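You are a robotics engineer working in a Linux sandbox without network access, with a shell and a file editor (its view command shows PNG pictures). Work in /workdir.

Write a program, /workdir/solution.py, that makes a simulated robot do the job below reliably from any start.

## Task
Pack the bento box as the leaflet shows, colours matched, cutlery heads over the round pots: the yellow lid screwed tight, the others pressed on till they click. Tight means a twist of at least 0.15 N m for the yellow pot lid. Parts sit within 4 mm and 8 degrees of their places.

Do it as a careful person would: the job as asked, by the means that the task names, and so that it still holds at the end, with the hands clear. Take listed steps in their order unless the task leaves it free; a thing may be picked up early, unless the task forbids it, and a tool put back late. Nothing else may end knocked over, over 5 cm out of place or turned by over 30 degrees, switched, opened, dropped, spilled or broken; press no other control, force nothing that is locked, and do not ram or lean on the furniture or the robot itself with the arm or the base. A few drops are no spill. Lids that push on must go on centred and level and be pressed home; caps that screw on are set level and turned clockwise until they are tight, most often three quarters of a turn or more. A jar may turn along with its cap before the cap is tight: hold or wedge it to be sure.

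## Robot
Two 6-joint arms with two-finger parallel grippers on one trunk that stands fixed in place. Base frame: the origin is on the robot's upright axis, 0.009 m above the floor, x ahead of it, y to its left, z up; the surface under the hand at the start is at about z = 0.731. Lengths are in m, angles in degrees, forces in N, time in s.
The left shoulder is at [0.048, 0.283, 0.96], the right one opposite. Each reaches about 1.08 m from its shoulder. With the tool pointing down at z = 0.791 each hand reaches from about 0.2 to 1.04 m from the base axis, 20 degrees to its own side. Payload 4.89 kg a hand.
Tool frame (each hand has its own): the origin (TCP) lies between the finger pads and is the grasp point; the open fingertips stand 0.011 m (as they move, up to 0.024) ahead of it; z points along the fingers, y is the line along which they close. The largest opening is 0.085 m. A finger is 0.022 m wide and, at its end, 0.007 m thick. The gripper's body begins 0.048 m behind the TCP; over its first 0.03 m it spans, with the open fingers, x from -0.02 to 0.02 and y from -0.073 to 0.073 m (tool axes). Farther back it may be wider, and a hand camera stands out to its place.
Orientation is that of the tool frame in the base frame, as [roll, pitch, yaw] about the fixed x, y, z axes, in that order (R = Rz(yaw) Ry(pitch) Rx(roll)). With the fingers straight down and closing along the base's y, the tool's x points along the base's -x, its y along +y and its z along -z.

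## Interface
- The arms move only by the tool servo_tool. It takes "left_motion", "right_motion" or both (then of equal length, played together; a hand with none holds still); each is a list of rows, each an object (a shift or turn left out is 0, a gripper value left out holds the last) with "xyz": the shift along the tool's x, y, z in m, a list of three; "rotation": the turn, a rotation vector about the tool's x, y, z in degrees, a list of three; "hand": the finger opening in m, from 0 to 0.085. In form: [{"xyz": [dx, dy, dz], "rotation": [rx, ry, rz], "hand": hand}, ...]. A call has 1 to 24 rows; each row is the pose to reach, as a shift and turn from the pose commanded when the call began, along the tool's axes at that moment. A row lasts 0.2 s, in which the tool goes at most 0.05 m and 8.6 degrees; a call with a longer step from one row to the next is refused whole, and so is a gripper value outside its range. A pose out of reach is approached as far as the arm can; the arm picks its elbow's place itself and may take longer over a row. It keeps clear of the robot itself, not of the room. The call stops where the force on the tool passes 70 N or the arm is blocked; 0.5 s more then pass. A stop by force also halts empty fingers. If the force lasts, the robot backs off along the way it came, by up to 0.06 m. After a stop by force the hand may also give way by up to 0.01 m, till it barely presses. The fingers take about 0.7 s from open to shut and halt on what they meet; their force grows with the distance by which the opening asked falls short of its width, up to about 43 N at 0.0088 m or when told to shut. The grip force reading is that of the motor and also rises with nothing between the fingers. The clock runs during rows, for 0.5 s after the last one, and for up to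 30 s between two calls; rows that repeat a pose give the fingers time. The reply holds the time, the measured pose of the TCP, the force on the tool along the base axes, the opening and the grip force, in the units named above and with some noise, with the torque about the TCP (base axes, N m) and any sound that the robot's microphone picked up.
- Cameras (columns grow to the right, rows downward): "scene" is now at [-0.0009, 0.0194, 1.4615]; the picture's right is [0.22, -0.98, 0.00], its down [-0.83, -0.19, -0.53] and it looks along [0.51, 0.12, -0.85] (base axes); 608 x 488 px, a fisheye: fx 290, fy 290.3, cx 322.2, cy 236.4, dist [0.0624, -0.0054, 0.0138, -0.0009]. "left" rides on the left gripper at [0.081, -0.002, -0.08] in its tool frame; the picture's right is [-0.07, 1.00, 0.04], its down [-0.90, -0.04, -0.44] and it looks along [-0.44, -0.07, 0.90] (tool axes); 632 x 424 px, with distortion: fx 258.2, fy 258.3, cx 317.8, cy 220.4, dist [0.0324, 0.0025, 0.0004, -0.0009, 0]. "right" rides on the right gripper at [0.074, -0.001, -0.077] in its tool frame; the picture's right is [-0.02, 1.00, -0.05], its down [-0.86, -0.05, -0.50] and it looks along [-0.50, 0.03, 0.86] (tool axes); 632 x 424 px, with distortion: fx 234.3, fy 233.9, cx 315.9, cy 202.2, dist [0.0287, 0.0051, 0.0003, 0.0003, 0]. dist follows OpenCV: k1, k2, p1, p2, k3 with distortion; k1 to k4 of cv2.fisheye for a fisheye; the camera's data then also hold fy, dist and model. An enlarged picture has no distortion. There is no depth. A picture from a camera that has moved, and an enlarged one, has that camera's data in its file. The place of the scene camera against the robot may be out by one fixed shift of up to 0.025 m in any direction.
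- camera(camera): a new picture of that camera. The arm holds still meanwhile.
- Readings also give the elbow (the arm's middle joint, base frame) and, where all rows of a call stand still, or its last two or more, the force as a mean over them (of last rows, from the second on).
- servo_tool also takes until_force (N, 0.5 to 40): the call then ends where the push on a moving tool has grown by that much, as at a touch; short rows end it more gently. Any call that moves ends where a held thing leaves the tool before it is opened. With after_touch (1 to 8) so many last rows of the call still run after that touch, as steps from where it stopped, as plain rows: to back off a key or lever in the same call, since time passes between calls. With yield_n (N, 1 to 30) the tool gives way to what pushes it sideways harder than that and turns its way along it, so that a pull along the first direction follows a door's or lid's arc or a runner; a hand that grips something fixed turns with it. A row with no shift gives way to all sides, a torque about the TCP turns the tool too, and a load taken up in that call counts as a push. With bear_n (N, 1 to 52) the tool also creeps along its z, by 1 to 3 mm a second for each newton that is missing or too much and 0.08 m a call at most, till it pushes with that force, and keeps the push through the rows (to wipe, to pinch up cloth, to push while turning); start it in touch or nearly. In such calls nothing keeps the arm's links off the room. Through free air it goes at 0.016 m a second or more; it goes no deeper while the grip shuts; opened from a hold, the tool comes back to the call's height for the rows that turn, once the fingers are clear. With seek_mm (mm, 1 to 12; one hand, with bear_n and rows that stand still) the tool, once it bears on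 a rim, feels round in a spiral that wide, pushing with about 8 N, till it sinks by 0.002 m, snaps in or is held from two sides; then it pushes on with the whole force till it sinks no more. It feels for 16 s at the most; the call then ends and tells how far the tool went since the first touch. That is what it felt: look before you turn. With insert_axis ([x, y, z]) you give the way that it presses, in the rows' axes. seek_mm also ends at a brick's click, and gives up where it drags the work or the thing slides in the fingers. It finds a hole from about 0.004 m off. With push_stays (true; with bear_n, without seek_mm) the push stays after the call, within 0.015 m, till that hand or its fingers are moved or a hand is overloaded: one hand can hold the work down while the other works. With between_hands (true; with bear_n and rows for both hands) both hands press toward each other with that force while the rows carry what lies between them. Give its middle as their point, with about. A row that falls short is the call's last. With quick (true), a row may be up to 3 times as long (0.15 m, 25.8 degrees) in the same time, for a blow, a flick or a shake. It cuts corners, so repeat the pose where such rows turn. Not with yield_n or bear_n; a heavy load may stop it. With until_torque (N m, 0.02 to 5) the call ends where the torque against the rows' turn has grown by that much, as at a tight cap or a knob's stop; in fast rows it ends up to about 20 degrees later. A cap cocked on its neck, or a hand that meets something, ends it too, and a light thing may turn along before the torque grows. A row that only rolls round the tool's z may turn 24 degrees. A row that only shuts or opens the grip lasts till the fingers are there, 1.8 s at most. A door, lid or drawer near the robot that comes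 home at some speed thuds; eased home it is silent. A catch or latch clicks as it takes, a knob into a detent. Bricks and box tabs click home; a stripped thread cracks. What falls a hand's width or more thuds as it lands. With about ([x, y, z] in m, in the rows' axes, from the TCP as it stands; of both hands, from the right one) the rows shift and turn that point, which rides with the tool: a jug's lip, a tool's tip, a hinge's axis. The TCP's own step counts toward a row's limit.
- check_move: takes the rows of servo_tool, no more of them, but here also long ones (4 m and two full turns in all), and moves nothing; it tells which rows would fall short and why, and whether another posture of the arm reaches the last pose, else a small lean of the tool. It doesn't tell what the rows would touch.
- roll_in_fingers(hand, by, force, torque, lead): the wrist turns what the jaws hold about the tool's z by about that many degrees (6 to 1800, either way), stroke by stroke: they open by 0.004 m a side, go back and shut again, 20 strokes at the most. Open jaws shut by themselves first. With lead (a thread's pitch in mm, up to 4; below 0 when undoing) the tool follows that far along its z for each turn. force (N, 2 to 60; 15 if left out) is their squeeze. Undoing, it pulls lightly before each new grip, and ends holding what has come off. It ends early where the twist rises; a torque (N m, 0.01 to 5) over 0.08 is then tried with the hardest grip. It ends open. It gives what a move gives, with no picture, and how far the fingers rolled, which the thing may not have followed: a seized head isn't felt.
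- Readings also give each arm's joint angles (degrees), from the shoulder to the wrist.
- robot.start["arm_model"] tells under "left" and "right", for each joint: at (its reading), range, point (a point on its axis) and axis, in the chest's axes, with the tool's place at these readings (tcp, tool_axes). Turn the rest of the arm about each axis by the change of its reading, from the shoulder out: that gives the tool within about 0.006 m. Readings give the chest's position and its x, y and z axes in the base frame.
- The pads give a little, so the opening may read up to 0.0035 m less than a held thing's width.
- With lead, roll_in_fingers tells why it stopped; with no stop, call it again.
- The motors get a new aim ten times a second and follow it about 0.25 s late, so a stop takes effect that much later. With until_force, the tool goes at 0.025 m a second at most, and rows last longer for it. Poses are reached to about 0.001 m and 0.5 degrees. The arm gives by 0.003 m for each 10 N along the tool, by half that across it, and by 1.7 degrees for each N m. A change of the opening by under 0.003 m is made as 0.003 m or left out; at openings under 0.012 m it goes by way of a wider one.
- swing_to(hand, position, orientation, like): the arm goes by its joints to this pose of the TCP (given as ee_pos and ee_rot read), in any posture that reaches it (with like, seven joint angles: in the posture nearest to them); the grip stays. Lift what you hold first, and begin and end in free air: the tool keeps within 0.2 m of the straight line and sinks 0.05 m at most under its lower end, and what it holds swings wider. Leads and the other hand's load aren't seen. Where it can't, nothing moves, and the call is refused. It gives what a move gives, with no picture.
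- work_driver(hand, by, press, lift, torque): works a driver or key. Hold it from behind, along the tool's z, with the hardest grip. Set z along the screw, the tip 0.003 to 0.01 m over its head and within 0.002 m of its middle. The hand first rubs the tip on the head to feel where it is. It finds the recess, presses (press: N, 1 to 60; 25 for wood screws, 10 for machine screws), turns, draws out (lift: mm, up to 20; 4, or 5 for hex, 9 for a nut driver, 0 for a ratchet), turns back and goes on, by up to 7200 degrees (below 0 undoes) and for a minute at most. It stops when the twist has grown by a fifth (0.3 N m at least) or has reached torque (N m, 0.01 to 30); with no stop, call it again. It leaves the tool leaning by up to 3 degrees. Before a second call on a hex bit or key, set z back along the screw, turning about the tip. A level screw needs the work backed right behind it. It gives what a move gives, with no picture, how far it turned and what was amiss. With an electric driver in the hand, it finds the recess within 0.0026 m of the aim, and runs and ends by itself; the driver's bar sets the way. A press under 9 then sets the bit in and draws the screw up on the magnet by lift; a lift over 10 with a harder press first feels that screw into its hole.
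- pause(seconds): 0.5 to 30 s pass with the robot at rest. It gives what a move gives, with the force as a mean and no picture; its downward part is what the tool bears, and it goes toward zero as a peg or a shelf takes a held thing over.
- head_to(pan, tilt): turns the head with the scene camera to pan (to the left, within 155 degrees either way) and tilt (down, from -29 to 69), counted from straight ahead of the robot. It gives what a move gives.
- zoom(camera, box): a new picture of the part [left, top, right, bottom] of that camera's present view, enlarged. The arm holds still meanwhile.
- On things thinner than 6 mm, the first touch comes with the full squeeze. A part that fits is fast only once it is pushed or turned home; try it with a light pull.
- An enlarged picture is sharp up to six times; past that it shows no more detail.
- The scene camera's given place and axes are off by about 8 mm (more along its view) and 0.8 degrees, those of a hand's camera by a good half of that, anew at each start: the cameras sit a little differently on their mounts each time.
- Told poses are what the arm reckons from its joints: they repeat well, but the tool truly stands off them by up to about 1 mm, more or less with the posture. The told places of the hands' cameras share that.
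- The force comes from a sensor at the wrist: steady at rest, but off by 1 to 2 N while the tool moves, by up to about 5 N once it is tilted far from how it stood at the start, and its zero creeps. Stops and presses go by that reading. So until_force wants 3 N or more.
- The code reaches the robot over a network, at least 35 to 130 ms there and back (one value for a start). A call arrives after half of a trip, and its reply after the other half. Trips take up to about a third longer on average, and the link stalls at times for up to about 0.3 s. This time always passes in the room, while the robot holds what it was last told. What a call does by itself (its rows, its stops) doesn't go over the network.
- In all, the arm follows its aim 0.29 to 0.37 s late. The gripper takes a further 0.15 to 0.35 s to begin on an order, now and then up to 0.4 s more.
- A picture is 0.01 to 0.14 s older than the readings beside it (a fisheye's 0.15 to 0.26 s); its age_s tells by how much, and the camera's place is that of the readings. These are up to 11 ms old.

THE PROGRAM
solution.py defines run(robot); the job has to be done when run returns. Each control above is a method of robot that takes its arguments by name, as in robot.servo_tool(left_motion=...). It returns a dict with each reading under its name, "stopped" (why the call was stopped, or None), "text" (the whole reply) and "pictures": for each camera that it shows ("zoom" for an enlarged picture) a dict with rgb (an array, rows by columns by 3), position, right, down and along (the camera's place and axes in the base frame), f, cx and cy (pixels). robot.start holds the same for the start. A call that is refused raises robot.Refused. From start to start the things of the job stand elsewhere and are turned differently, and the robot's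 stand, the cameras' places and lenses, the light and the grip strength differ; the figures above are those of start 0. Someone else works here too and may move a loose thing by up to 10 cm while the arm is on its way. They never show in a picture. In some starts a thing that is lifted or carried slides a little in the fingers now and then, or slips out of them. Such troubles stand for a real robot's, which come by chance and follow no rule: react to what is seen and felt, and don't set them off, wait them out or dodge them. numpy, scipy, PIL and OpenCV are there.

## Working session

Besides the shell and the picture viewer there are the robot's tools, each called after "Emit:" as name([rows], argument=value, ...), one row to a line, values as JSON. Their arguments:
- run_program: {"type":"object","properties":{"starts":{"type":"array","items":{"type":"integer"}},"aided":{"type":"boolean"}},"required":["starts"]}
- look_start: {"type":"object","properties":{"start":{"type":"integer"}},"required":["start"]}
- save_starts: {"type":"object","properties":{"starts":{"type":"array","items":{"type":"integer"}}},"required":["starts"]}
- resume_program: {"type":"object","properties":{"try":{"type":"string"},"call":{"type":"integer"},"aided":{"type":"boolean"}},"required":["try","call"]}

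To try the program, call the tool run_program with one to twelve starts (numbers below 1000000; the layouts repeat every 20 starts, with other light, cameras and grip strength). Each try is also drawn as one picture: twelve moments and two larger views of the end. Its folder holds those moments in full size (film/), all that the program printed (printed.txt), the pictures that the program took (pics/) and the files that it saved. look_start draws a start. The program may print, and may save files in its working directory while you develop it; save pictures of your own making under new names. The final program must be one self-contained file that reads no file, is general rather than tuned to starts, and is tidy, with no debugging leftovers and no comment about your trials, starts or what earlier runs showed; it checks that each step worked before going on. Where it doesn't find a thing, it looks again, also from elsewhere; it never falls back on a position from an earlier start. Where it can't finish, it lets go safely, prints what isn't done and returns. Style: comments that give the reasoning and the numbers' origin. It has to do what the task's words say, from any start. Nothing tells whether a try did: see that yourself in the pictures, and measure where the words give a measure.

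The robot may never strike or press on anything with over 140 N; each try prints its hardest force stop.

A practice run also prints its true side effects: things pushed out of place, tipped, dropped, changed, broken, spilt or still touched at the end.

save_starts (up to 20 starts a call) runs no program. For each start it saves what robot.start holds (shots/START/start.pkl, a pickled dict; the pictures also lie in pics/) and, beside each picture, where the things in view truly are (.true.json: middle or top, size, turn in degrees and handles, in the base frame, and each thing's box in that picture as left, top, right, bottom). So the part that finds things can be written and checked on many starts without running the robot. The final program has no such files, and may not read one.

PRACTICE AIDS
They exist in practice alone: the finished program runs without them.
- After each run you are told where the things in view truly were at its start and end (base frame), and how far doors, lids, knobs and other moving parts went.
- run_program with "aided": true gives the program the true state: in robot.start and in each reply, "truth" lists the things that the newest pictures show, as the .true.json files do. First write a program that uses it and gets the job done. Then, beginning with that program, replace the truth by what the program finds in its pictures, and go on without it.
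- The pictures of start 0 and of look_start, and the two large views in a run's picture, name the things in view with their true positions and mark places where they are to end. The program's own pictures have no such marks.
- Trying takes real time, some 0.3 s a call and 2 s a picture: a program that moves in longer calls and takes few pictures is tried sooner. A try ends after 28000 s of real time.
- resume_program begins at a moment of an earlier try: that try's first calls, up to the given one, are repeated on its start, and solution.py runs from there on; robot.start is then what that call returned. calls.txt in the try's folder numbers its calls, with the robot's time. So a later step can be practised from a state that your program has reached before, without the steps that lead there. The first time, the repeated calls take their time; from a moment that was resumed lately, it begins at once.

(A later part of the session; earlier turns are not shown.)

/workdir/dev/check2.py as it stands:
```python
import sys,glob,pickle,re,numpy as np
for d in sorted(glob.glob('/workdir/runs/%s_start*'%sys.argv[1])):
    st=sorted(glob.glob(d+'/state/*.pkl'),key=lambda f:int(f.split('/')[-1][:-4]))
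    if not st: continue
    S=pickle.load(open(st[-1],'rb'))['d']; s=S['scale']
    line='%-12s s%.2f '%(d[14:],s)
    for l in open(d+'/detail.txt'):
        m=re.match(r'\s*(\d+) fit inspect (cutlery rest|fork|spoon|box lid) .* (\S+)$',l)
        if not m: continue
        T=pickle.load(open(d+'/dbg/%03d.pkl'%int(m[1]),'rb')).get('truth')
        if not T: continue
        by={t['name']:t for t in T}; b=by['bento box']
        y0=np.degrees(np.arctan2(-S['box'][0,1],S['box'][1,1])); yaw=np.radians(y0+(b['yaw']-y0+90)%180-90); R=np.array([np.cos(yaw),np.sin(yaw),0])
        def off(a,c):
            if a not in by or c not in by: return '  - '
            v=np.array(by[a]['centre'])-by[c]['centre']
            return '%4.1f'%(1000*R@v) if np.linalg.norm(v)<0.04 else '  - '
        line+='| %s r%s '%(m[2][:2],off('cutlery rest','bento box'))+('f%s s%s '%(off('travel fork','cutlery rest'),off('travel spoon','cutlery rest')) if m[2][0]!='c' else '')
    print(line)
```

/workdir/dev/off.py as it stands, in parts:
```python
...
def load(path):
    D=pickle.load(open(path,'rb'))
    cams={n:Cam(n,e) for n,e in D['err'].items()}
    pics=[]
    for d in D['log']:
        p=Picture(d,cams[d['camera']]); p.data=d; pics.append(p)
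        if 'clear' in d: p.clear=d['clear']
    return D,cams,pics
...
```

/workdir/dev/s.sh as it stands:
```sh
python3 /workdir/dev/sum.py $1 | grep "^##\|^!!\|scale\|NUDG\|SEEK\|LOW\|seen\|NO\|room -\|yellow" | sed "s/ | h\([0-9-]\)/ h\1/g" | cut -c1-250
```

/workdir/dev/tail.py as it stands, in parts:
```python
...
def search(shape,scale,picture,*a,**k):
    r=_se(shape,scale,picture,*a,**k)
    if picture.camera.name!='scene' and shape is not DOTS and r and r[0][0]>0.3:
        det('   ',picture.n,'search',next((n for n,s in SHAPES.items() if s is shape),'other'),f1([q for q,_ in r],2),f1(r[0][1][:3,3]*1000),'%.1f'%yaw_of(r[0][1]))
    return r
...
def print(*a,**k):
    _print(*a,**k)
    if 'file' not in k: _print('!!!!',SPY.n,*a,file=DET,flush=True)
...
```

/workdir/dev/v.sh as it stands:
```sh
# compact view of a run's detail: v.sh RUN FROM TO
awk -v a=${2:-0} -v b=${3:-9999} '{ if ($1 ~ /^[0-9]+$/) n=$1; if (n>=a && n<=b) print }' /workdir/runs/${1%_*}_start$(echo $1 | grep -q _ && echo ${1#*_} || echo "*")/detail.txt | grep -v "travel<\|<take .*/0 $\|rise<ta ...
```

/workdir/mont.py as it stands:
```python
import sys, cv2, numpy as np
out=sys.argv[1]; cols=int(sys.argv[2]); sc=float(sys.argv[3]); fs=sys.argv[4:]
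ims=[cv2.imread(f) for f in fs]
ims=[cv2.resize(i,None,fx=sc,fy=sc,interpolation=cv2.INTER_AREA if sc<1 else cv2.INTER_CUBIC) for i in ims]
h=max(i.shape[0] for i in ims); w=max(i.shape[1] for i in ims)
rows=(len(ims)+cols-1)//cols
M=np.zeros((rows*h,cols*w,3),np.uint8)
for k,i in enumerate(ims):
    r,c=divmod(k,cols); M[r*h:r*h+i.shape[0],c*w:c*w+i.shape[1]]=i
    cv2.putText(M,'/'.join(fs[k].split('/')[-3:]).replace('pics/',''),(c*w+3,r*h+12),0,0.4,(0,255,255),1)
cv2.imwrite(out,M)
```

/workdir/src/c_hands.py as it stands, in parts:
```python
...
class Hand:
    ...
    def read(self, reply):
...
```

Emit:
run_program(starts=[44,103,67,68,85,60], aided=true)

```text
start 44: the program ran to its end; ended at 985 s after 549 calls; force stops 0; side effects: none; picture: runs/032_start44/film.png
truly, at the start (base frame, m): bento box middle [0.589, 0.079, 0.783], turned 105.0 degrees; ice pack middle [0.451, 0.013, 0.768], turned 21.0 degrees; divider middle [0.74, -0.12, 0.774], turned 88.0 degrees; divider middle [0.777, -0.121, 0.774], turned 88.0 degrees; lettuce tub middle [0.615, -0.111, 0.765], turned 60.0 degrees; mince tub middle [0.542, -0.211, 0.765], turned -15.0 degrees; salsa pot middle [0.768, 0.03, 0.765], turned 77.0 degrees; dressing pot middle [0.556, -0.428, 0.765], turned 49.0 degrees; travel fork middle [0.386, 0.455, 0.751], turned -84.0 degrees; travel spoon middle [0.399, 0.23, 0.751], turned 101.0 degrees; cutlery rest middle [0.529, 0.363, 0.753], turned -99.0 degrees; green tub lid middle [0.746, -0.262, 0.752], turned -85.0 degrees; brown tub lid middle [0.646, -0.238, 0.752], turned 178.0 degrees; red pot lid middle [0.527, -0.342, 0.752], turned 41.0 degrees; yellow pot lid middle [0.467, -0.116, 0.752], turned 91.0 degrees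; bento lid middle [0.717, 0.413, 0.764], turned -1.0 degrees
truly, at the end (base frame, m): bento box middle [0.591, 0.078, 0.783], turned 105.0 degrees; ice pack middle [0.592, 0.078, 0.773], turned 106.0 degrees; divider middle [0.607, 0.02, 0.773], turned -75.0 degrees; divider middle [0.577, 0.135, 0.773], turned -74.0 degrees; lettuce tub middle [0.565, 0.009, 0.77], turned -75.0 degrees; salsa pot middle [0.534, 0.123, 0.77], turned 92.0 degrees; travel fork middle [0.578, 0.074, 0.807], turned 106.0 degrees; travel spoon middle [0.606, 0.08, 0.807], turned 105.0 degrees; cutlery rest middle [0.592, 0.077, 0.802], turned 105.0 degrees; green tub lid middle [0.565, 0.009, 0.786], turned -75.0 degrees; bento lid middle [0.591, 0.078, 0.83], turned -75.0 degrees
the ice pack is no longer where it was seen; trying again
left: [] calls 549 cpu 96

start 103: the program ran to its end; ended at 1007 s after 581 calls; force stops 0; side effects: none; picture: runs/032_start103/film.png
truly, at the start (base frame, m): bento box middle [0.553, -0.025, 0.781], turned -167.0 degrees; ice pack middle [0.385, -0.187, 0.767], turned 164.0 degrees; divider middle [0.602, -0.279, 0.772], turned 105.0 degrees; divider middle [0.638, -0.269, 0.772], turned 105.0 degrees; lettuce tub middle [0.511, -0.275, 0.764], turned -92.0 degrees; mince tub middle [0.385, -0.336, 0.764], turned 157.0 degrees; salsa pot middle [0.643, -0.523, 0.764], turned 115.0 degrees; dressing pot middle [0.72, -0.229, 0.764], turned 30.0 degrees; travel fork middle [0.361, 0.277, 0.749], turned -103.0 degrees; travel spoon middle [0.338, 0.089, 0.749], turned -96.0 degrees; cutlery rest middle [0.425, 0.239, 0.751], turned -100.0 degrees; green tub lid middle [0.376, -0.476, 0.75], turned 119.0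 degrees; brown tub lid middle [0.66, -0.441, 0.75], turned 24.0 degrees; red pot lid middle [0.469, -0.536, 0.75], turned 130.0 degrees; yellow pot lid middle [0.463, -0.609, 0.75], turned -99.0 degrees; bento lid middle [0.618, 0.205, 0.763], turned 178.0 degrees
truly, at the end (base frame, m): bento box middle [0.555, -0.023, 0.781], turned -167.0 degrees; ice pack middle [0.555, -0.022, 0.771], turned 13.0 degrees; divider middle [0.614, -0.01, 0.771], turned -168.0 degrees; divider middle [0.495, -0.036, 0.771], turned -166.0 degrees; lettuce tub middle [0.625, -0.053, 0.768], turned -167.0 degrees; mince tub middle [0.605, 0.034, 0.768], turned -167.0 degrees; salsa pot middle [0.506, -0.08, 0.768], turned 39.0 degrees; dressing pot middle [0.486, 0.007, 0.768], turned -52.0 degrees; travel fork middle [0.557, -0.038, 0.806], turned -167.0 degrees; travel spoon middle [0.551, -0.01, 0.806], turned -167.0 degrees; cutlery rest middle [0.555, -0.023, 0.801], turned -167.0 degrees; brown tub lid middle [0.605, 0.034, 0.785], turned 13.0 degrees; bento lid middle [0.555, -0.023, 0.829], turned -167.0 degrees; divider rack middle [0.62, -0.274, 0.753], turned -75.0 degrees
the salsa pot is no longer where it was seen; trying again
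the spoon slipped in the fingers; trying again
the spoon slipped in the fingers; trying again
left: [] calls 581 cpu 64

start 67: the program ran to its end; ended at 874 s after 518 calls; force stops 0; side effects: none; picture: runs/032_start67/film.png
truly, at the start (base frame, m): bento box middle [0.543, 0.033, 0.785], turned 168.0 degrees; ice pack middle [0.355, 0.044, 0.77], turned 168.0 degrees; divider middle [0.352, -0.171, 0.776], turned -39.0 degrees; divider middle [0.329, -0.199, 0.776], turned -39.0 degrees; lettuce tub middle [0.55, -0.16, 0.767], turned 96.0 degrees; mince tub middle [0.717, -0.189, 0.767], turned -68.0 degrees; salsa pot middle [0.339, -0.429, 0.767], turned 164.0 degrees; dressing pot middle [0.43, -0.31, 0.767], turned -25.0 degrees; travel fork middle [0.343, 0.447, 0.753], turned -92.0 degrees; travel spoon middle [0.345, 0.263, 0.753], turned -104.0 degrees; cutlery rest middle [0.44, 0.3, 0.755], turned -91.0 degrees; green tub lid middle [0.53, -0.308, 0.754], turned 78.0 degrees; brown tub lid middle [0.454, -0.16, 0.754], turned -10.0 degrees; red pot lid middle [0.629, -0.287, 0.754], turned -143.0 degrees; yellow pot lid middle [0.619, -0.413, 0.754], turned 4.0 degrees; bento lid middle [0.588, 0.308, 0.766], turned -98.0 degrees
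truly, at the end (base frame, m): bento box middle [0.548, 0.035, 0.785], turned 168.0 degrees; lettuce tub middle [0.597, -0.02, 0.771], turned 168.0 degrees; mince tub middle [0.616, 0.065, 0.771], turned -12.0 degrees; cutlery rest middle [0.549, 0.035, 0.804], turned 168.0 degrees; green tub lid middle [0.597, -0.02, 0.788], turned -12.0 degrees; brown tub lid middle [0.616, 0.065, 0.788], turned -13.0 degrees; red pot lid middle [0.481, 0.005, 0.788], turned -65.0 degrees; bento lid middle [0.548, 0.035, 0.832], turned 167.0 degrees; divider rack middle [0.34, -0.185, 0.757], turned 141.0 degrees
left: [] calls 518 cpu 48

start 68: the program ran to its end; ended at 1117 s after 511 calls; force stops 0; side effects: none; picture: runs/032_start68/film.png
truly, at the start (base frame, m): bento box middle [0.706, -0.012, 0.769], turned -85.0 degrees; ice pack middle [0.538, 0.021, 0.754], turned -3.0 degrees; divider middle [0.643, -0.569, 0.759], turned 92.0 degrees; divider middle [0.682, -0.567, 0.759], turned -88.0 degrees; lettuce tub middle [0.483, -0.189, 0.75], turned -19.0 degrees; mince tub middle [0.556, -0.296, 0.75], turned 81.0 degrees; salsa pot middle [0.753, -0.535, 0.75], turned -82.0 degrees; dressing pot middle [0.535, -0.117, 0.75], turned -11.0 degrees; travel fork middle [0.475, 0.049, 0.735], turned 77.0 degrees; travel spoon middle [0.425, 0.326, 0.735], turned 99.0 degrees; cutlery rest middle [0.499, 0.269, 0.738], turned -92.0 degrees; green tub lid middle [0.507, -0.379, 0.736], turned -17.0 degrees; brown tub lid middle [0.503, -0.532, 0.736], turned -93.0 degrees; red pot lid middle [0.712, -0.399, 0.736], turned -109.0 degrees; yellow pot lid middle [0.721, -0.284, 0.736], turned 34.0 degrees; bento lid middle [0.68, 0.31, 0.749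], turned -94.0 degrees
truly, at the end (base frame, m): bento box middle [0.705, -0.002, 0.769], turned -85.0 degrees; ice pack middle [0.706, -0.002, 0.758], turned -85.0 degrees; divider middle [0.7, 0.059, 0.758], turned 95.0 degrees; divider middle [0.712, -0.065, 0.758], turned -85.0 degrees; lettuce tub middle [0.746, 0.066, 0.755], turned -85.0 degrees; mince tub middle [0.654, 0.057, 0.755], turned -85.0 degrees; salsa pot middle [0.757, -0.061, 0.755], turned -74.0 degrees; dressing pot middle [0.531, -0.156, 0.75], turned -13.0 degrees; travel fork middle [0.475, 0.049, 0.735], turned 77.0 degrees; travel spoon middle [0.425, 0.326, 0.735], turned 99.0 degrees; cutlery rest middle [0.499, 0.269, 0.738], turned -92.0 degrees; green tub lid middle [0.507, -0.379, 0.736], turned -17.0 degrees; brown tub lid middle [0.503, -0.532, 0.736], turned -93.0 degrees; red pot lid middle [0.712, -0.399, 0.736], turned -109.0 degrees; yellow pot lid middle [0.721, -0.284, 0.736], turned 34.0 degrees; bento lid middle [0.68, 0.31, 0.749], turned -94.0 degrees
the divider slipped in the fingers; trying again
the divider is no longer where it was seen; trying again
the divider does not go in; trying again
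the divider is not where it was seen; trying again
the dressing pot slipped in the fingers; trying again
the dressing pot is not where it was seen; trying again
no dressing pot is to be seen; trying again
no dressing pot is to be seen; trying again
the dressing pot is not where it was seen; trying again
the dressing pot is not where it was seen; trying again
gave up: no dressing pot is to be seen
left: [['dressing pot'], ['green lid', 'brown lid', 'red lid', 'yellow lid'], ['cutlery rest'], ['spoon', 'fork'], ['box lid']] calls 511 cpu 323

start 85: the program ran to its end; ended at 1002 s after 541 calls; force stops 0; side effects: none; picture: runs/032_start85/film.png
truly, at the start (base frame, m): bento box middle [0.493, 0.083, 0.777], turned -100.0 degrees; ice pack middle [0.317, 0.048, 0.762], turned 4.0 degrees; divider middle [0.673, 0.099, 0.768], turned -111.0 degrees; divider middle [0.638, 0.112, 0.768], turned -111.0 degrees; lettuce tub middle [0.434, -0.171, 0.759], turned -175.0 degrees; mince tub middle [0.627, -0.139, 0.759], turned -131.0 degrees; salsa pot middle [0.377, -0.251, 0.759], turned 175.0 degrees; dressing pot middle [0.572, -0.288, 0.759], turned -53.0 degrees; travel fork middle [0.351, 0.226, 0.744], turned 86.0 degrees; travel spoon middle [0.433, 0.355, 0.744], turned 83.0 degrees; cutlery rest middle [0.534, 0.378, 0.747], turned -101.0 degrees; green tub lid middle [0.47, -0.298, 0.745], turned -32.0 degrees; brown tub lid middle [0.378, -0.398, 0.745], turned 33.0 degrees; red pot lid middle [0.713, -0.354, 0.745], turned -32.0 degrees; yellow pot lid middle [0.624, -0.469, 0.745], turned -151.0 degrees; bento lid middle [0.731, 0.38, 0.758], turned 79.0 degrees
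truly, at the end (base frame, m): bento box middle [0.498, 0.086, 0.777], turned -101.0 degrees; divider middle [0.488, 0.026, 0.767], turned -102.0 degrees; divider middle [0.51, 0.147, 0.767], turned -100.0 degrees; cutlery rest middle [0.499, 0.086, 0.797], turned -101.0 degrees; bento lid middle [0.498, 0.086, 0.826], turned 79.0 degrees
left: [] calls 541 cpu 52

start 60: the program ran to its end; ended at 968 s after 535 calls; force stops 0; side effects: none; picture: runs/032_start60/film.png
truly, at the start (base frame, m): bento box middle [0.504, 0.025, 0.769], turned -91.0 degrees; ice pack middle [0.371, -0.044, 0.754], turned 178.0 degrees; divider middle [0.541, -0.193, 0.76], turned 81.0 degrees; divider middle [0.578, -0.199, 0.76], turned 81.0 degrees; lettuce tub middle [0.671, -0.272, 0.751], turned 143.0 degrees; mince tub middle [0.34, -0.192, 0.751], turned -157.0 degrees; salsa pot middle [0.396, -0.312, 0.751], turned -88.0 degrees; dressing pot middle [0.668, -0.004, 0.751], turned 33.0 degrees; travel fork middle [0.345, 0.497, 0.736], turned -89.0 degrees; travel spoon middle [0.428, 0.261, 0.736], turned -77.0 degrees; cutlery rest middle [0.558, 0.434, 0.739], turned -11.0 degrees; green tub lid middle [0.474, -0.16, 0.737], turned -109.0 degrees; brown tub lid middle [0.717, -0.443, 0.737], turned 179.0 degrees; red pot lid middle [0.502, -0.358, 0.737], turned -173.0 degrees; yellow pot lid middle [0.54, -0.463, 0.737], turned -97.0 degrees; bento lid middle [0.598, 0.269, 0.75], turned 3.0 degrees
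truly, at the end (base frame, m): bento box middle [0.508, 0.026, 0.769], turned -92.0 degrees; ice pack middle [0.507, 0.027, 0.758], turned 89.0 degrees; divider middle [0.51, 0.088, 0.758], turned 88.0 degrees; divider middle [0.505, -0.034, 0.758], turned 89.0 degrees; lettuce tub middle [0.554, 0.087, 0.755], turned -92.0 degrees; mince tub middle [0.465, 0.089, 0.755], turned -92.0 degrees; salsa pot middle [0.551, -0.037, 0.755], turned -90.0 degrees; dressing pot middle [0.462, -0.034, 0.755], turned 21.0 degrees; travel spoon middle [0.493, 0.026, 0.795], turned -92.0 degrees; cutlery rest middle [0.508, 0.027, 0.789], turned -92.0 degrees; green tub lid middle [0.554, 0.087, 0.773], turned -92.0 degrees; brown tub lid middle [0.465, 0.089, 0.773], turned -92.0 degrees; red pot lid middle [0.551, -0.037, 0.773], turned -175.0 degrees; yellow pot lid middle [0.462, -0.034, 0.773], turned 109.0 degrees; bento lid middle [0.508, 0.026, 0.817], turned 88.0 degrees; divider rack middle [0.56, -0.196, 0.741], turned -99.0 degrees
left: [] calls 535 cpu 41
```

```bash
cd /workdir && sh dev/s.sh 032; python3 dev/check.py 032; python3 dev/check2.py 032
```

```text
## 032_start103
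scale 1.0356 table 0.7435  15
   115 divider room 29.4 | held 1.00/1.00 | NUDGES 3 [-0.3 1.0 0.4] | LOW 136 fit box_is_there box 0.50 | insp 1.00 1.4 -0.8
   148 salsa pot room 71.5 | LOW 151 fit take salsa pot 0.00
!!!! 151 the salsa pot is no longer where it was seen; trying again
   183 mince tub room 58.6 | held 0.98/0.98 | [-0.3 0.1 0.6] | LOW 197 fit box_is_there box 0.00 | held 0.53/0.98 seen [2.0 -0.0 -3.3] tilt 0.3 true [1.5 0.4 -3.8] 0 | [-0.1 -0.1 -0.4] | insp 1.00 0.2 0.3
   307 yellow lid room 60.3 | held 1.00/1.00 | [-0.3 -0.2 -4.5] h3.6 h2.4 h1.3 h0.2 | T0.24ok | insp 1.00 0.9 1.4
!!!! 501 the spoon slipped in the fingers; trying again
   508 spoon room -3.9
!!!! 519 the spoon slipped in the fingers; trying again
   525 spoon room -15.6 | held 1.00/1.00 | [0.3 -0.2 -1.7] | insp 0.79 0.6 0.6
!!!! 581 left: [] calls 581 cpu 64
## 032_start44
scale 1.0141 table 0.7459  15
   56 ice pack room 7.1 | LOW 59 fit take ice pack 0.18
!!!! 59 the ice pack is no longer where it was seen; trying again
   298 yellow lid room 35.6 | held 0.97/1.00 | [-0.5 0.2 -5.3] h5.0 h3.7 h2.6 h1.3 h0.5 | T0.24ok | insp 1.00 -1.2 -0.3
!!!! 549 left: [] calls 549 cpu 96
## 032_start60
scale 1.0455 table 0.7311  15
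   56 ice pack room 8.8 | held 0.87/0.87 | [-0.3 0.7 0.1] | LOW 72 fit box_is_there box 0.64 | insp 0.94 0.3 0.7
   112 divider room 29.7 | held 1.00/1.00 | NUDGES 1 [-0.7 -0.4 -0.3] | insp 1.00 -0.3 0.3
   280 yellow lid room 114.7 | held 1.00/1.00 | [0.6 0.1 -4.8] h3.9 h2.8 h1.7 h0.4 h0.2 | T0.24ok | insp 1.00 1.5 0.1
   471 fork room 146.8 | held 0.82/0.94 seen [-2.0 0.1 1.9] tilt 0.5 true [-0.2 -0.3 0.1] 0 | NUDGES 4 [-1.5 0.1 0.3] | insp 0.82 -0.8 -0.6
!!!! 535 left: [] calls 535 cpu 41
## 032_start67
scale 1.0159 table 0.7475  15
   85 divider room 12.0 | held 1.00/1.00 | [-0.3 -0.0 0.1] | LOW 101 fit box_is_there box 0.65 | insp 1.00 -0.8 -0.4
   220 lettuce tub room 66.0 | held 0.96/0.96 | [-0.2 0.2 0.0] | LOW 234 fit box_is_there box 0.57 | insp 1.00 0.2 -0.1
   281 yellow lid room 56.7 | held 1.00/1.00 | [-0.3 -0.4 -4.3] h3.5 h2.3 h1.1 h0.0 | T0.24ok | insp 1.00 -0.8 -0.6
!!!! 518 left: [] calls 518 cpu 48
## 032_start68
scale 1.0723 table 0.7294  15
!!!! 97 the divider slipped in the fingers; trying again
!!!! 107 the divider is no longer where it was seen; trying again
   148 divider room 5.9 | held 0.87/1.00 seen [0.1 -0.2 -0.0] tilt 0.3 true [6.8 0.4 -5.9] 180 | NUDGES 4 False off [0.0 -1.0 -67.9] | held 0.83/1.00 seen [0.1 -0.1 0.6] tilt 0.3 true [7.5 0.3 -5.8] 180 | NUDGES 12 False off [-3.0 0.3 -66.4] | held 0
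!!!! 220 the divider does not go in; trying again
!!!! 232 the divider is not where it was seen; trying again
   238 divider room 5.9 | held 0.88/1.00 seen [0.1 -0.4 0.2] tilt 0.3 true [6.8 0.2 -5.3] 180 | NUDGES 4 False off [0.4 -0.9 -67.5] | held 0.87/1.00 seen [0.1 0.1 0.1] tilt 0.3 true [7.0 0.2 -5.9] 180 | NUDGES 12 False off [-3.0 0.6 -66.0] | held 0.8
!!!! 330 the dressing pot slipped in the fingers; trying again
!!!! 418 the dressing pot is not where it was seen; trying again
!!!! 441 no dressing pot is to be seen; trying again
!!!! 464 no dressing pot is to be seen; trying again
!!!! 471 the dressing pot is not where it was seen; trying again
!!!! 486 the dressing pot is not where it was seen; trying again
!!!! 509 gave up: no dressing pot is to be seen
!!!! 511 left: [['dressing pot'], ['green lid', 'brown lid', 'red lid', 'yellow lid'], ['c
## 032_start85
scale 1.0530 table 0.7392  15
   84 divider room 12.3 | held 0.80/1.00 seen [-0.0 0.3 1.6] tilt 0.3 true [-0.4 -0.1 0.2] 0 | NUDGES 4 False off [-0.1 -1.1 -43.2] | held 0.95/1.00 | [0.3 0.2 0.7] | insp 1.00 0.1 -0.6
   126 divider room 5.9 | held 0.89/1.00 seen [0.2 0.4 1.8] tilt 0.2 true [0.7 -0.4 0.3] 1 | NUDGES 1 [-0.1 -0.5 1.1] | insp 0.96 0.8 1.0
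   260 yellow lid room 55.8 | held 1.00/1.00 | [0.5 0.1 -5.2] h4.7 h3.6 h2.4 h1.1 h0.5 | T0.24ok | insp 1.00 1.5 0.5
   484 fork room 4.0 | held 0.85/0.91 seen [0.2 0.6 1.5] tilt 0.2 true [1.0 -0.3 0.3] 0 | [-0.4 0.4 0.6] | insp 0.98 -0.5 -0.0
!!!! 541 left: [] calls 541 cpu 52
ice pack        n 6 median [-0.2 -1.  -9.9  0. ] mad [0.2 0.  0.3 0. ]
divider         n 12 median [-0.5  0.1 -9.9  0. ] mad [0.7 0.5 0.3 0. ]
       032_start68 [  1.7   0.4 -10.3 180. ]
lettuce tub     n 6 median [ -0.6  -0.  -12.9   0. ] mad [0.2 0.6 0.4 0. ]
mince tub       n 6 median [ -0.    0.1 -12.9   0. ] mad [0.3 0.4 0.4 0. ]
salsa pot       n 6 median [ -0.6   0.1 -12.9   0. ] mad [0.4 0.1 0.4 0. ]
dressing pot    n 6 median [ -0.2  -0.3 -13.1   0. ] mad [0.2 0.7 0.6 0. ]
travel fork     n 6 median [-0.4  0.4 24.4  0. ] mad [0.7 0.8 0.4 0. ]
travel spoon    n 6 median [ 0.2  0.1 24.4  0. ] mad [0.7 0.8 0.4 0. ]
cutlery rest    n 6 median [-1.  -0.1 18.9  0. ] mad [0.5 0.4 0.2 0. ]
green tub lid   n 6 median [-0.2 -0.5  3.4  0. ] mad [0.5 0.7 0.4 0. ]
brown tub lid   n 6 median [ 0.  -0.1  3.4  0. ] mad [0.4 0.3 0.4 0. ]
red pot lid     n 6 median [-0.6  0.   3.4  0. ] mad [0.4 0.1 0.4 0. ]
yellow pot lid  n 6 median [-0.2  0.4  3.4  0. ] mad [0.2 0.8 0.4 0. ]
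bento lid       n 6 median [ 0.   0.  46.3  0. ] mad [0.  0.  0.1 0. ]
032_start103 s1.04 | cu r 0.0 | fo r 0.0 f 1.2 s  -  | sp r 0.0 f 1.4 s 1.9 | bo r 0.0 f 1.4 s 1.0 
032_start44  s1.01 | cu r-1.2 | cu r-1.2 | sp r-1.2 f  -  s-0.7 | fo r-1.2 f 0.7 s-0.7 | bo r-1.2 f 0.7 s-0.7 
032_start60  s1.05 | cu r-1.0 | sp r-1.0 f  -  s 1.5 | fo r-1.0 f-0.5 s 1.5 | bo r-1.0 f-0.5 s 1.5 
032_start67  s1.02 | cu r-0.2 | sp r-0.2 f  -  s-0.2 | fo r-0.2 f 0.0 s-0.2 | bo r-1.0 f 0.8 s 0.7 
032_start68  s1.07 
032_start85  s1.05 | cu r 1.0 | sp r 1.0 f  -  s 0.9 | fo r 1.0 f-0.9 s 0.9 | bo r-0.2 f 0.1 s 0.9 
```

```bash
cd /workdir && W=170 sh dev/v.sh 032_68 92 160 | grep -v "fit held\|withdraw" | cut -c1-200 | head -70
```

```text
92 r move<lift 7 p [642.6 -568.2 870.3] [179.8 0.1 91.9] F [-0.1 0.0 -0.7] T [0.00 0.00 -0.02] w 4.5/36 
94 r fingers<grips 2 p [733.7 18.1 869.4] [-179.7 0.0 94.8] F [0.0 0.3 -0.4] T [-0.05 -0.01 0.02] w 0.0/32 
95 r fingers<let_go 2 p [733.7 18.2 869.4] [-179.7 0.0 94.8] F [0.0 0.5 -0.3] T [-0.08 0.00 0.02] w 14.1/0 
!!!! 97 the divider slipped in the fingers; trying again
 101 search divider [0.69 0.69 0.69 0.67 0.41 0.35] [762.5 -73.1 735.4] 117.9
 104 search divider [0.84 0.75 0.75 0.75 0.75] [763.4 -74.2 735.0] 117.9
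== approach divider [763.4 -74.2 735.3] 117.9 merit 7.4 room 5.9
 107 fit take divider 0.96 d [-2.6 -0.1 -0.6] [0.0 0.0 -0.0] at [764.8 -76.5 734.6] 117.9
!!!! 107 the divider is no longer where it was seen; trying again
 111 search divider [0.96 0.96 0.96 0.96 0.54 0.17] [681.1 -567.0 735.4] 92.0
 113 search divider [1.00 1.00 1.00 0.73 0.49 0.28] [681.4 -567.2 734.4] 92.0
== approach divider [681.4 -567.2 735.3] 92.0 merit 8.1 room 30.4
 116 fit take divider 1.00 d [0.2 0.2 -1.0] [0.0 0.0 -0.0] at [681.2 -567.0 734.3] 91.9
118 r fingers<grips<take 2 p [681.8 -567.2 787.8] [-179.8 0.1 92.1] F [0.0 -0.1 0.0] T [0.03 0.00 0.00] w 4.5/36 
119 r move<rise<lift 5 p [681.6 -567.2 807.5] [-179.8 0.1 92.1] F [0.0 0.1 -0.8] T [-0.03 -0.01 -0.01] w 4.5/36 
120 r move<lift 7 p [681.6 -567.5 869.6] [-179.8 0.1 92.1] F [0.1 0.0 -0.9] T [0.01 0.04 -0.02] w 4.5/36 
 122 fit find_box box 0.99 d [0.6 -1.2 -0.1] [0.0 0.0 -0.1] at [706.0 -12.8 729.3] -84.8
 122 fit remeasure ribs 1.00 d [0.6 -0.0 0.0] [0.0 0.0 0.1] at [706.8 -13.1 733.7] 5.3
== held divider seen [-0.1 0.0 0.5] tilt 0.2 true [0.2 0.0 -0.1] 0
124 r move<set_in 7 p [712.8 -75.6 870.2] [-179.9 0.0 94.8] F [0.1 0.2 -0.7] T [-0.04 0.03 0.01] w 4.5/36 
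125 r feel<lower<set_in 2 p [712.6 -75.6 862.0] [-179.9 0.0 94.8] F [0.0 0.1 0.1] T [-0.04 0.03 0.01] w 4.5/36 
126 r feel<lower<set_in 24 p [712.4 -75.6 827.3] [-179.9 0.0 94.8] F [0.4 0.5 0.0] T [-0.10 0.08 0.01] w 4.5/36 
127 r feel<lower<set_in 24 p [712.8 -75.9 791.8] [-179.9 0.0 94.8] F [0.3 -0.1 -0.4] T [0.01 0.06 0.02] w 4.5/36 
128 r feel<lower<set_in 7 p [712.9 -75.6 786.8] [-179.9 0.1 94.8] F [0.0 -0.1 0.8] T [-0.02 -0.02 0.02] w 4.5/36 stopped in row 7 (
== lower divider True off [0.1 0.8 -0.1] [0.1 -0.1 0.0]
 129 fit box_is_there box 0.73 d [-0.0 -0.1 0.0] [0.0 0.0 -0.2] at [705.8 -12.8 729.4] -85.0
130 r fingers<let_go 2 p [712.9 -75.7 786.8] [-179.9 0.0 94.8] F [0.3 -0.1 0.3] T [0.00 0.05 0.02] w 14.1/0 
 135 fit find_box box 0.80 d [-0.0 0.3 -0.2] [0.0 0.0 0.0] at [706.3 -12.7 729.2] -84.7
136 r move<inspect 5 p [715.7 -115.8 879.8] [-180.0 0.0 94.8] F [-0.1 -0.1 -0.5] T [0.01 0.00 0.00] w 85.2/0 
 137 fit inspect divider 1.00 d [0.2 0.4 0.0] [0.0 0.0 -0.1] at [712.9 -75.7 733.7] -85.2
==== state 137 left [['divider']] cpu 65
 144 search divider [1.00 1.00 1.00 0.59 0.46 0.35] [760.8 -70.6 735.3] 117.9
 146 search divider [1.00 1.00 0.75 0.69 0.54 0.52] [763.3 -73.9 735.5] 117.9
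 148 search divider [1.00 0.75 0.75 0.62 0.50] [764.1 -75.5 734.0] 117.9
== approach divider [764.1 -75.5 735.3] 117.9 merit 7.4 room 5.9
 151 fit take divider 1.00 d [-1.8 -0.1 -1.2] [0.0 0.0 -0.0] at [765.0 -77.1 734.1] 117.9
153 r fingers<grips<take 2 p [764.6 -75.8 793.8] [-179.9 0.1 117.9] F [-0.2 0.6 0.1] T [-0.10 0.02 0.01] w 4.5/36 
154 r move<rise<lift 5 p [764.4 -75.6 813.9] [-179.9 0.1 117.9] F [-0.2 0.0 -0.9] T [0.00 -0.01 0.00] w 4.5/36 
155 r move<lift 7 p [764.3 -75.6 875.2] [-179.9 0.1 117.9] F [0.0 0.0 -1.1] T [-0.03 0.00 -0.02] w 4.5/36 
 157 fit find_box box 1.00 d [0.5 0.3 -0.1] [0.0 0.0 -0.7] at [705.8 -12.8 729.3] -84.8
 157 fit remeasure ribs 1.00 d [0.3 -0.0 0.0] [0.0 0.0 -0.0] at [706.9 -13.0 733.7] 5.3
== held divider seen [0.1 -0.2 -0.0] tilt 0.3 true [6.8 0.4 -5.9] 180
159 r move<set_in 3 p [700.9 50.8 875.8] [-180.0 -0.3 95.9] F [0.1 0.0 -0.6] T [0.00 0.01 -0.01] w 4.5/36 
160 r feel<lower<set_in 2 p [700.9 50.7 868.2] [180.0 -0.3 95.4] F [-0.3 -0.4 0.0] T [0.03 -0.02 0.03] w 4.5/36 
```

```bash
cd /workdir && W=150 sh dev/v.sh 032_68 318 470 | grep "search\|!!\|== appr\|fit take" | head -40
```

```text
 319 search dressing pot [0.96 0.96 0.96 0.07 0.00 0.00] [534.7 -117.5 728.8] -0.0
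== approach dressing pot [534.7 -117.5 729.4] -0.0 merit 8.6 room 16.9
 322 fit take dressing pot 0.93 d [0.2 0.2 -0.9] [0.0 0.0 0.0] at [534.9 -117.3 728.5] -0.0
!!!! 330 the dressing pot slipped in the fingers; trying again
 332 search salsa pot [0.92 0.92 0.92 0.26 0.17 0.09] [751.9 -534.7 729.1] -0.0
 334 search salsa pot [0.90 0.90 0.90 0.13 0.10 0.09] [752.2 -534.7 729.0] -0.0
== approach salsa pot [752.2 -534.7 729.4] -0.0 merit 8.6 room 47.0
 337 fit take salsa pot 0.95 d [-0.2 -0.0 -0.4] [0.0 0.0 0.0] at [752.0 -534.7 729.0] -0.0
 359 search dressing pot [0.37 0.35 0.31 0.24 0.24 0.14] [589.0 -142.4 729.3] -0.0
 359 search lettuce tub [0.96 0.96 0.96 0.48 0.43 0.10] [481.4 -190.6 729.0] 159.5
 361 search lettuce tub [1.00 1.00 1.00 0.27 0.24 0.18] [481.4 -190.1 729.1] 159.6
== approach lettuce tub [481.4 -190.1 729.4] 159.6 merit 8.6 room 73.2
 364 fit take lettuce tub 0.99 d [-0.2 0.2 -0.1] [0.0 0.0 -0.1] at [481.6 -190.4 729.3] 159.5
 386 search mince tub [1.00 1.00 1.00 0.31 0.27 0.27] [555.8 -296.0 729.2] 81.3
 388 search dressing pot [0.36 0.16 0.11] [561.8 -292.4 729.2] -0.0
 388 search mince tub [1.00 1.00 1.00 0.36 0.35 0.26] [555.9 -296.2 728.9] 81.3
== approach mince tub [555.9 -296.2 729.4] 81.3 merit 8.2 room 78.5
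 391 fit take mince tub 0.98 d [0.1 -0.1 -0.4] [0.0 0.0 -0.0] at [556.0 -296.1 729.0] 81.3
!!!! 418 the dressing pot is not where it was seen; trying again
 424 search dressing pot [0.36 0.36 0.32 0.20 0.18 0.15] [844.8 31.4 729.4] -0.0
 424 search dressing pot [0.48 0.43 0.39 0.38 0.38 0.31] [691.4 -165.6 766.0] -0.0
 424 search dressing pot [0.37 0.37 0.34 0.30 0.11 0.09] [819.2 -177.6 733.8] -0.0
 424 search dressing pot [0.37 0.35 0.34 0.29 0.24 0.21] [672.5 -162.1 774.5] -0.0
 424 search dressing pot [0.38 0.37 0.31 0.29 0.28 0.28] [713.0 -154.0 781.0] -0.0
 424 search dressing pot [0.39 0.32 0.31 0.31 0.28 0.21] [658.7 -154.5 788.5] -0.0
 428 search dressing pot [0.42 0.39 0.34 0.31 0.24 0.23] [803.1 -128.0 729.4] -0.0
 430 search dressing pot [0.39 0.36 0.23 0.21 0.20 0.19] [591.7 -529.7 729.4] -0.0
 432 search dressing pot [0.43 0.33 0.32 0.32 0.25 0.18] [666.1 -543.7 729.3] -0.0
 435 search dressing pot [0.35 0.25 0.25 0.21 0.19 0.10] [523.9 204.8 729.4] -0.0
 437 search dressing pot [0.33 0.29 0.25 0.23 0.21 0.20] [650.9 145.9 729.4] -0.0
 441 search dressing pot [0.35 0.35 0.34 0.33 0.17 0.00] [788.3 445.6 729.4] -0.0
!!!! 441 no dressing pot is to be seen; trying again
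 447 search dressing pot [0.49 0.44 0.42 0.40 0.33 0.27] [692.2 -165.7 766.2] -0.0
 447 search dressing pot [0.42 0.41 0.34 0.24 0.16 0.12] [819.9 -177.0 733.7] -0.0
 447 search dressing pot [0.48 0.45 0.40 0.33 0.26 0.20] [689.7 -160.5 774.4] -0.0
 447 search dressing pot [0.40 0.39 0.38 0.32 0.32 0.27] [764.8 154.5 780.8] -0.0
 447 search dressing pot [0.36 0.35 0.32 0.32 0.22 0.12] [658.8 -154.6 788.5] -0.0
 449 search dressing pot [0.32 0.27 0.25 0.17 0.14 0.13] [488.8 -298.0 729.4] -0.0
 451 search dressing pot [0.40 0.40 0.36 0.34 0.34 0.21] [802.5 -127.9 729.4] -0.0
 453 search dressing pot [0.45 0.39 0.37 0.26 0.25 0.16] [592.0 -533.3 729.5] -0.0
```

```bash
cd /workdir && cd runs/032_start68/dbg && python3 ../../../mont.py /workdir/tmp/a.png 3 0.8 101.jpg 148.jpg 158.jpg 319.jpg 420.jpg 426.jpg; cd /workdir; W=220 sh dev/v.sh 032_68 323 330; grep "^93 " runs/032_start68/detail.txt | cut -c1-300
```

```text
324 r fingers<grips<take 2 p [534.9 -117.3 787.5] [180.0 0.0 180.0] F [-0.7 0.0 0.5] T [-0.03 -0.09 -0.01] w 39.6/19 
325 r move<rise<lift 5 p [534.6 -117.4 807.1] [180.0 0.0 180.0] F [-0.3 0.3 -0.8] T [-0.04 -0.04 0.01] w 39.6/19 
326 r move<lift 7 p [534.6 -117.4 868.2] [179.9 0.2 -180.0] F [-0.1 0.2 -0.1] T [-0.04 -0.02 0.00] w 35.7/0 stopped in row 5 (right hand): the held thing left the tool; the commanded pose is now the measured one
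327 r fingers<grips 2 p [534.7 -117.3 868.3] [179.9 0.2 -180.0] F [-0.7 0.1 -0.2] T [-0.02 -0.10 0.00] w 35.7/0 
328 r fingers<let_go 2 p [534.7 -117.3 868.4] [179.9 0.2 -180.0] F [-0.5 0.5 0.1] T [-0.07 -0.07 -0.01] w 44.1/0 
329 r move<rise<withdraw<let_go 5 p [534.5 -117.5 883.3] [179.9 0.2 -180.0] F [-0.8 0.0 -0.2] T [-0.01 -0.12 -0.01] w 44.1/0 
330 r move<rise<withdraw<let_go 2 p [534.7 -117.2 893.1] [179.9 0.2 -180.0] F [-0.5 0.2 0.0] T [-0.04 -0.08 -0.01] w 44.1/0 
!!!! 330 the dressing pot slipped in the fingers; trying again
93 r move<travel<find_box<sight 21  p [733.7 18.3 869.5] [-179.7 0.1 94.8] F [-0.1 0.0 -0.5] T [-0.01 -0.02 0.01] w 0.0/33 stopped in row 19 (right hand): the held thing left the tool; the commanded pose is now the measured one
```

View /workdir/tmp/a.png

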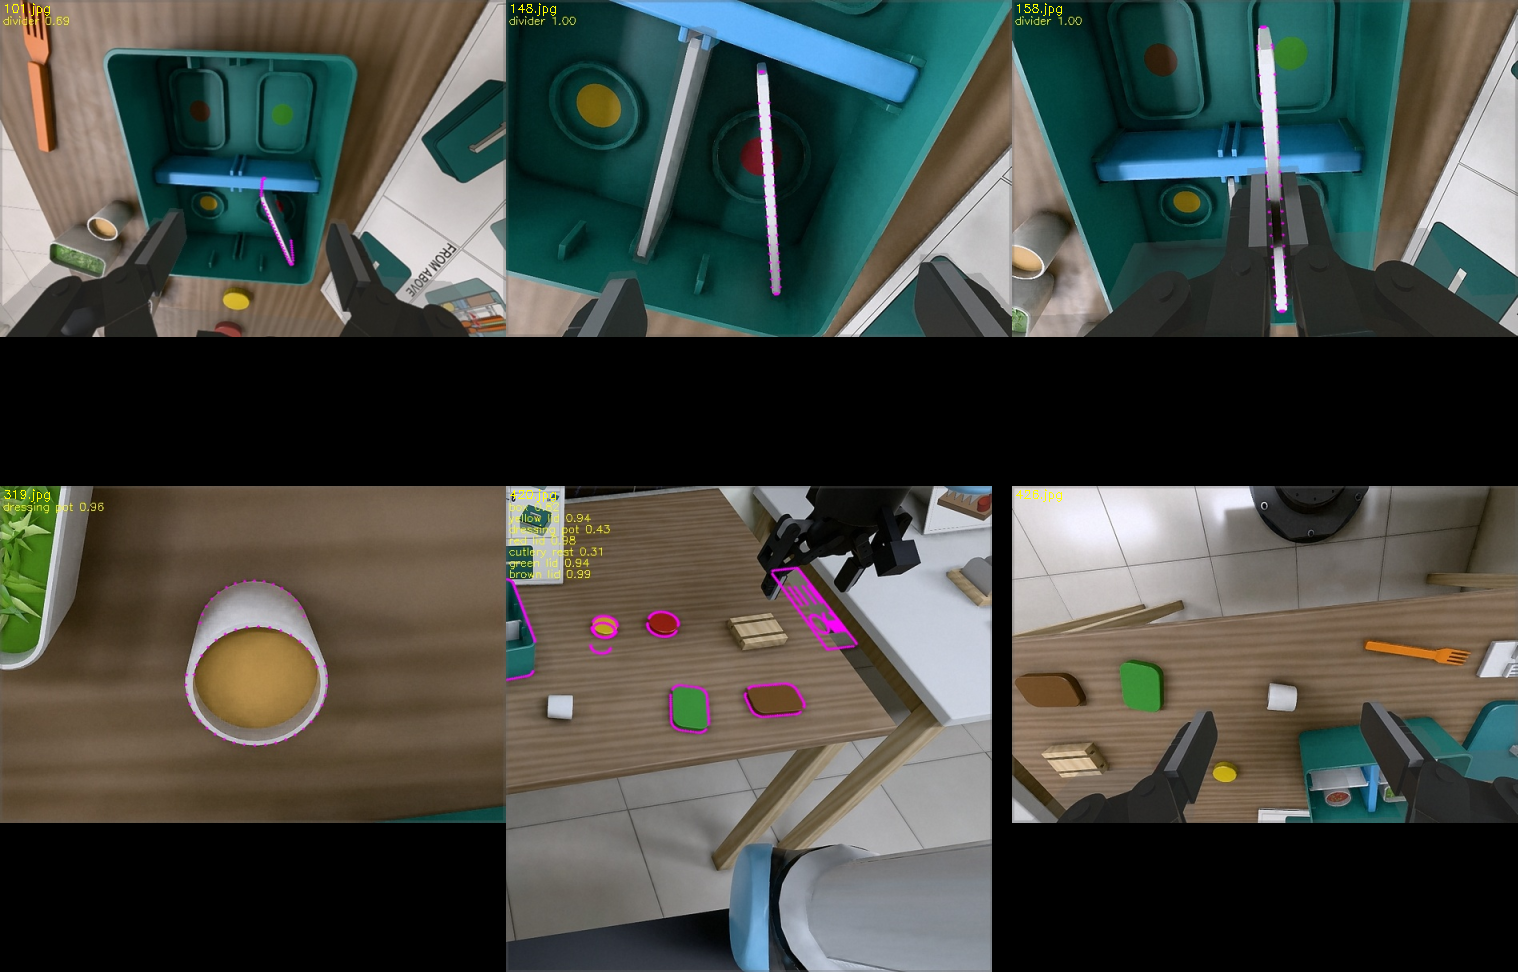

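```bash
cd /workdir && cat > dev/slips.py <<'EOF'
import glob,re,pickle,os,sys,numpy as np
TN={'spoon':'travel spoon','fork':'travel fork','green lid':'green tub lid','brown lid':'brown tub lid','red lid':'red pot lid','yellow lid':'yellow pot lid','box lid':'bento lid'}
N=0;picks=0
for d in sorted(glob.glob('/workdir/runs/%s_start*'%sys.argv[1])):
    if not os.path.exists(d+'/detail.txt'): continue
    L=open(d+'/detail.txt').read().split('\n'); N+=1
    for i,l in enumerate(L):
        m=re.match(r'== approach (.*?) \[',l)
        if m: name=m[1]; picks+=1
        if 'grips<take' in l: z0=np.array(re.search(r'p \[(.*?)\]',l)[1].split(),float); n0=int(l.split()[0]); rows=0
        if re.match(r'\d+ [lr] ',l) and 'left the tool' not in l and 'rows' in dir(): rows+=int(l.split()[3])+2.5
        if 'left the tool' in l and 'lift_off' not in l:
            n=int(l.split()[0]); p=np.array(re.search(r'p \[(.*?)\]',l)[1].split(),float); t=None
            for k in range(n,n+120):
                f=f'{d}/dbg/{k:03d}.pkl'
                if os.path.exists(f):
                    c=[x for x in pickle.load(open(f,'rb')).get('truth') or [] if x['name']==TN.get(name,name)]
                    if c: t=min(c,key=lambda x:np.linalg.norm(np.array(x['centre'][:2])*1000-p[:2])); break
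            print(d[14:],n,name,l.split()[2][-16:],re.search(r'row (\d+)',l)[1]+'/'+l.split()[3] if 'in row' in l else '','t %.1f'%(0.2*(rows-4.5+int((re.search(r'row (\d+)',l) or [0,0])[1]))),'moved',(p-z0).round(),'tilt',t and t['tilt'],'off',t and (np.array(t['centre'][:2])*1000-p[:2]).round(),'|',[x for x in L if 'left: ' in x][-1][9:30] if any('left: ' in x for x in L) else '')
print(N,'runs',picks,'picks')
EOF
python3 dev/slips.py '0[23]?'
```

```text
020_start5 52 ice pack move<rise<lift 5/6 t 2.5 moved [ 0.  0. 80.] tilt None off None | eft: [['ice pack'], [
022_start1 116 divider l<find_box<sight 8/19 t 4.8 moved [ 10. 225.  79.] tilt 0 off [ -8. -96.] | left: [] calls 544 cp
025_start24 175 salsa pot move<rise<lift 5/5 t 1.0 moved [ 0. -0. 20.] tilt 0 off [-2.  1.] | left: [] calls 543 cp
028_start42 413 yellow lid l<find_box<sight 8/19 t 5.0 moved [-20. 219.  87.] tilt 0 off [ -3. -45.] | left: [] calls 702 cp
028_start47 92 divider move<lift 4/6 t 2.3 moved [-0.  0. 75.] tilt 0 off [-4.  2.] | left: [] calls 550 cp
028_start48 406 brown lid l<find_box<sight 5/24 t 4.4 moved [31. 85. 87.] tilt 0 off [ 54. -25.] | left: [] calls 574 cp
031_start102 228 lettuce tub move<lift 6/7 t 2.7 moved [ 0. -0. 86.] tilt 0 off [-4. -3.] | left: [] calls 582 cp
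031_start69 268 yellow lid l<find_box<sight 8/17 t 4.8 moved [ 26. 203.  77.] tilt 0 off [ -2. -85.] | left: [] calls 584 cp
032_start103 497 spoon l<find_box<sight 6/14 t 4.6 moved [ 74. -59.  85.] tilt 0 off [-40.   7.] | left: [] calls 581 cp
032_start103 515 spoon move<lift 7/7 t 2.9 moved [-0.  0. 85.] tilt 0 off [-10. -27.] | left: [] calls 581 cp
032_start68 93 divider l<find_box<sight 19/21 t 7.2 moved [ 91. 587.  81.] tilt 180 off [ 28. -89.] | left: [['dressing pot
032_start68 326 dressing pot move<lift 5/7 t 2.5 moved [-0. -0. 81.] tilt 88 off [ -4. -39.] | left: [['dressing pot
51 runs 577 picks
```

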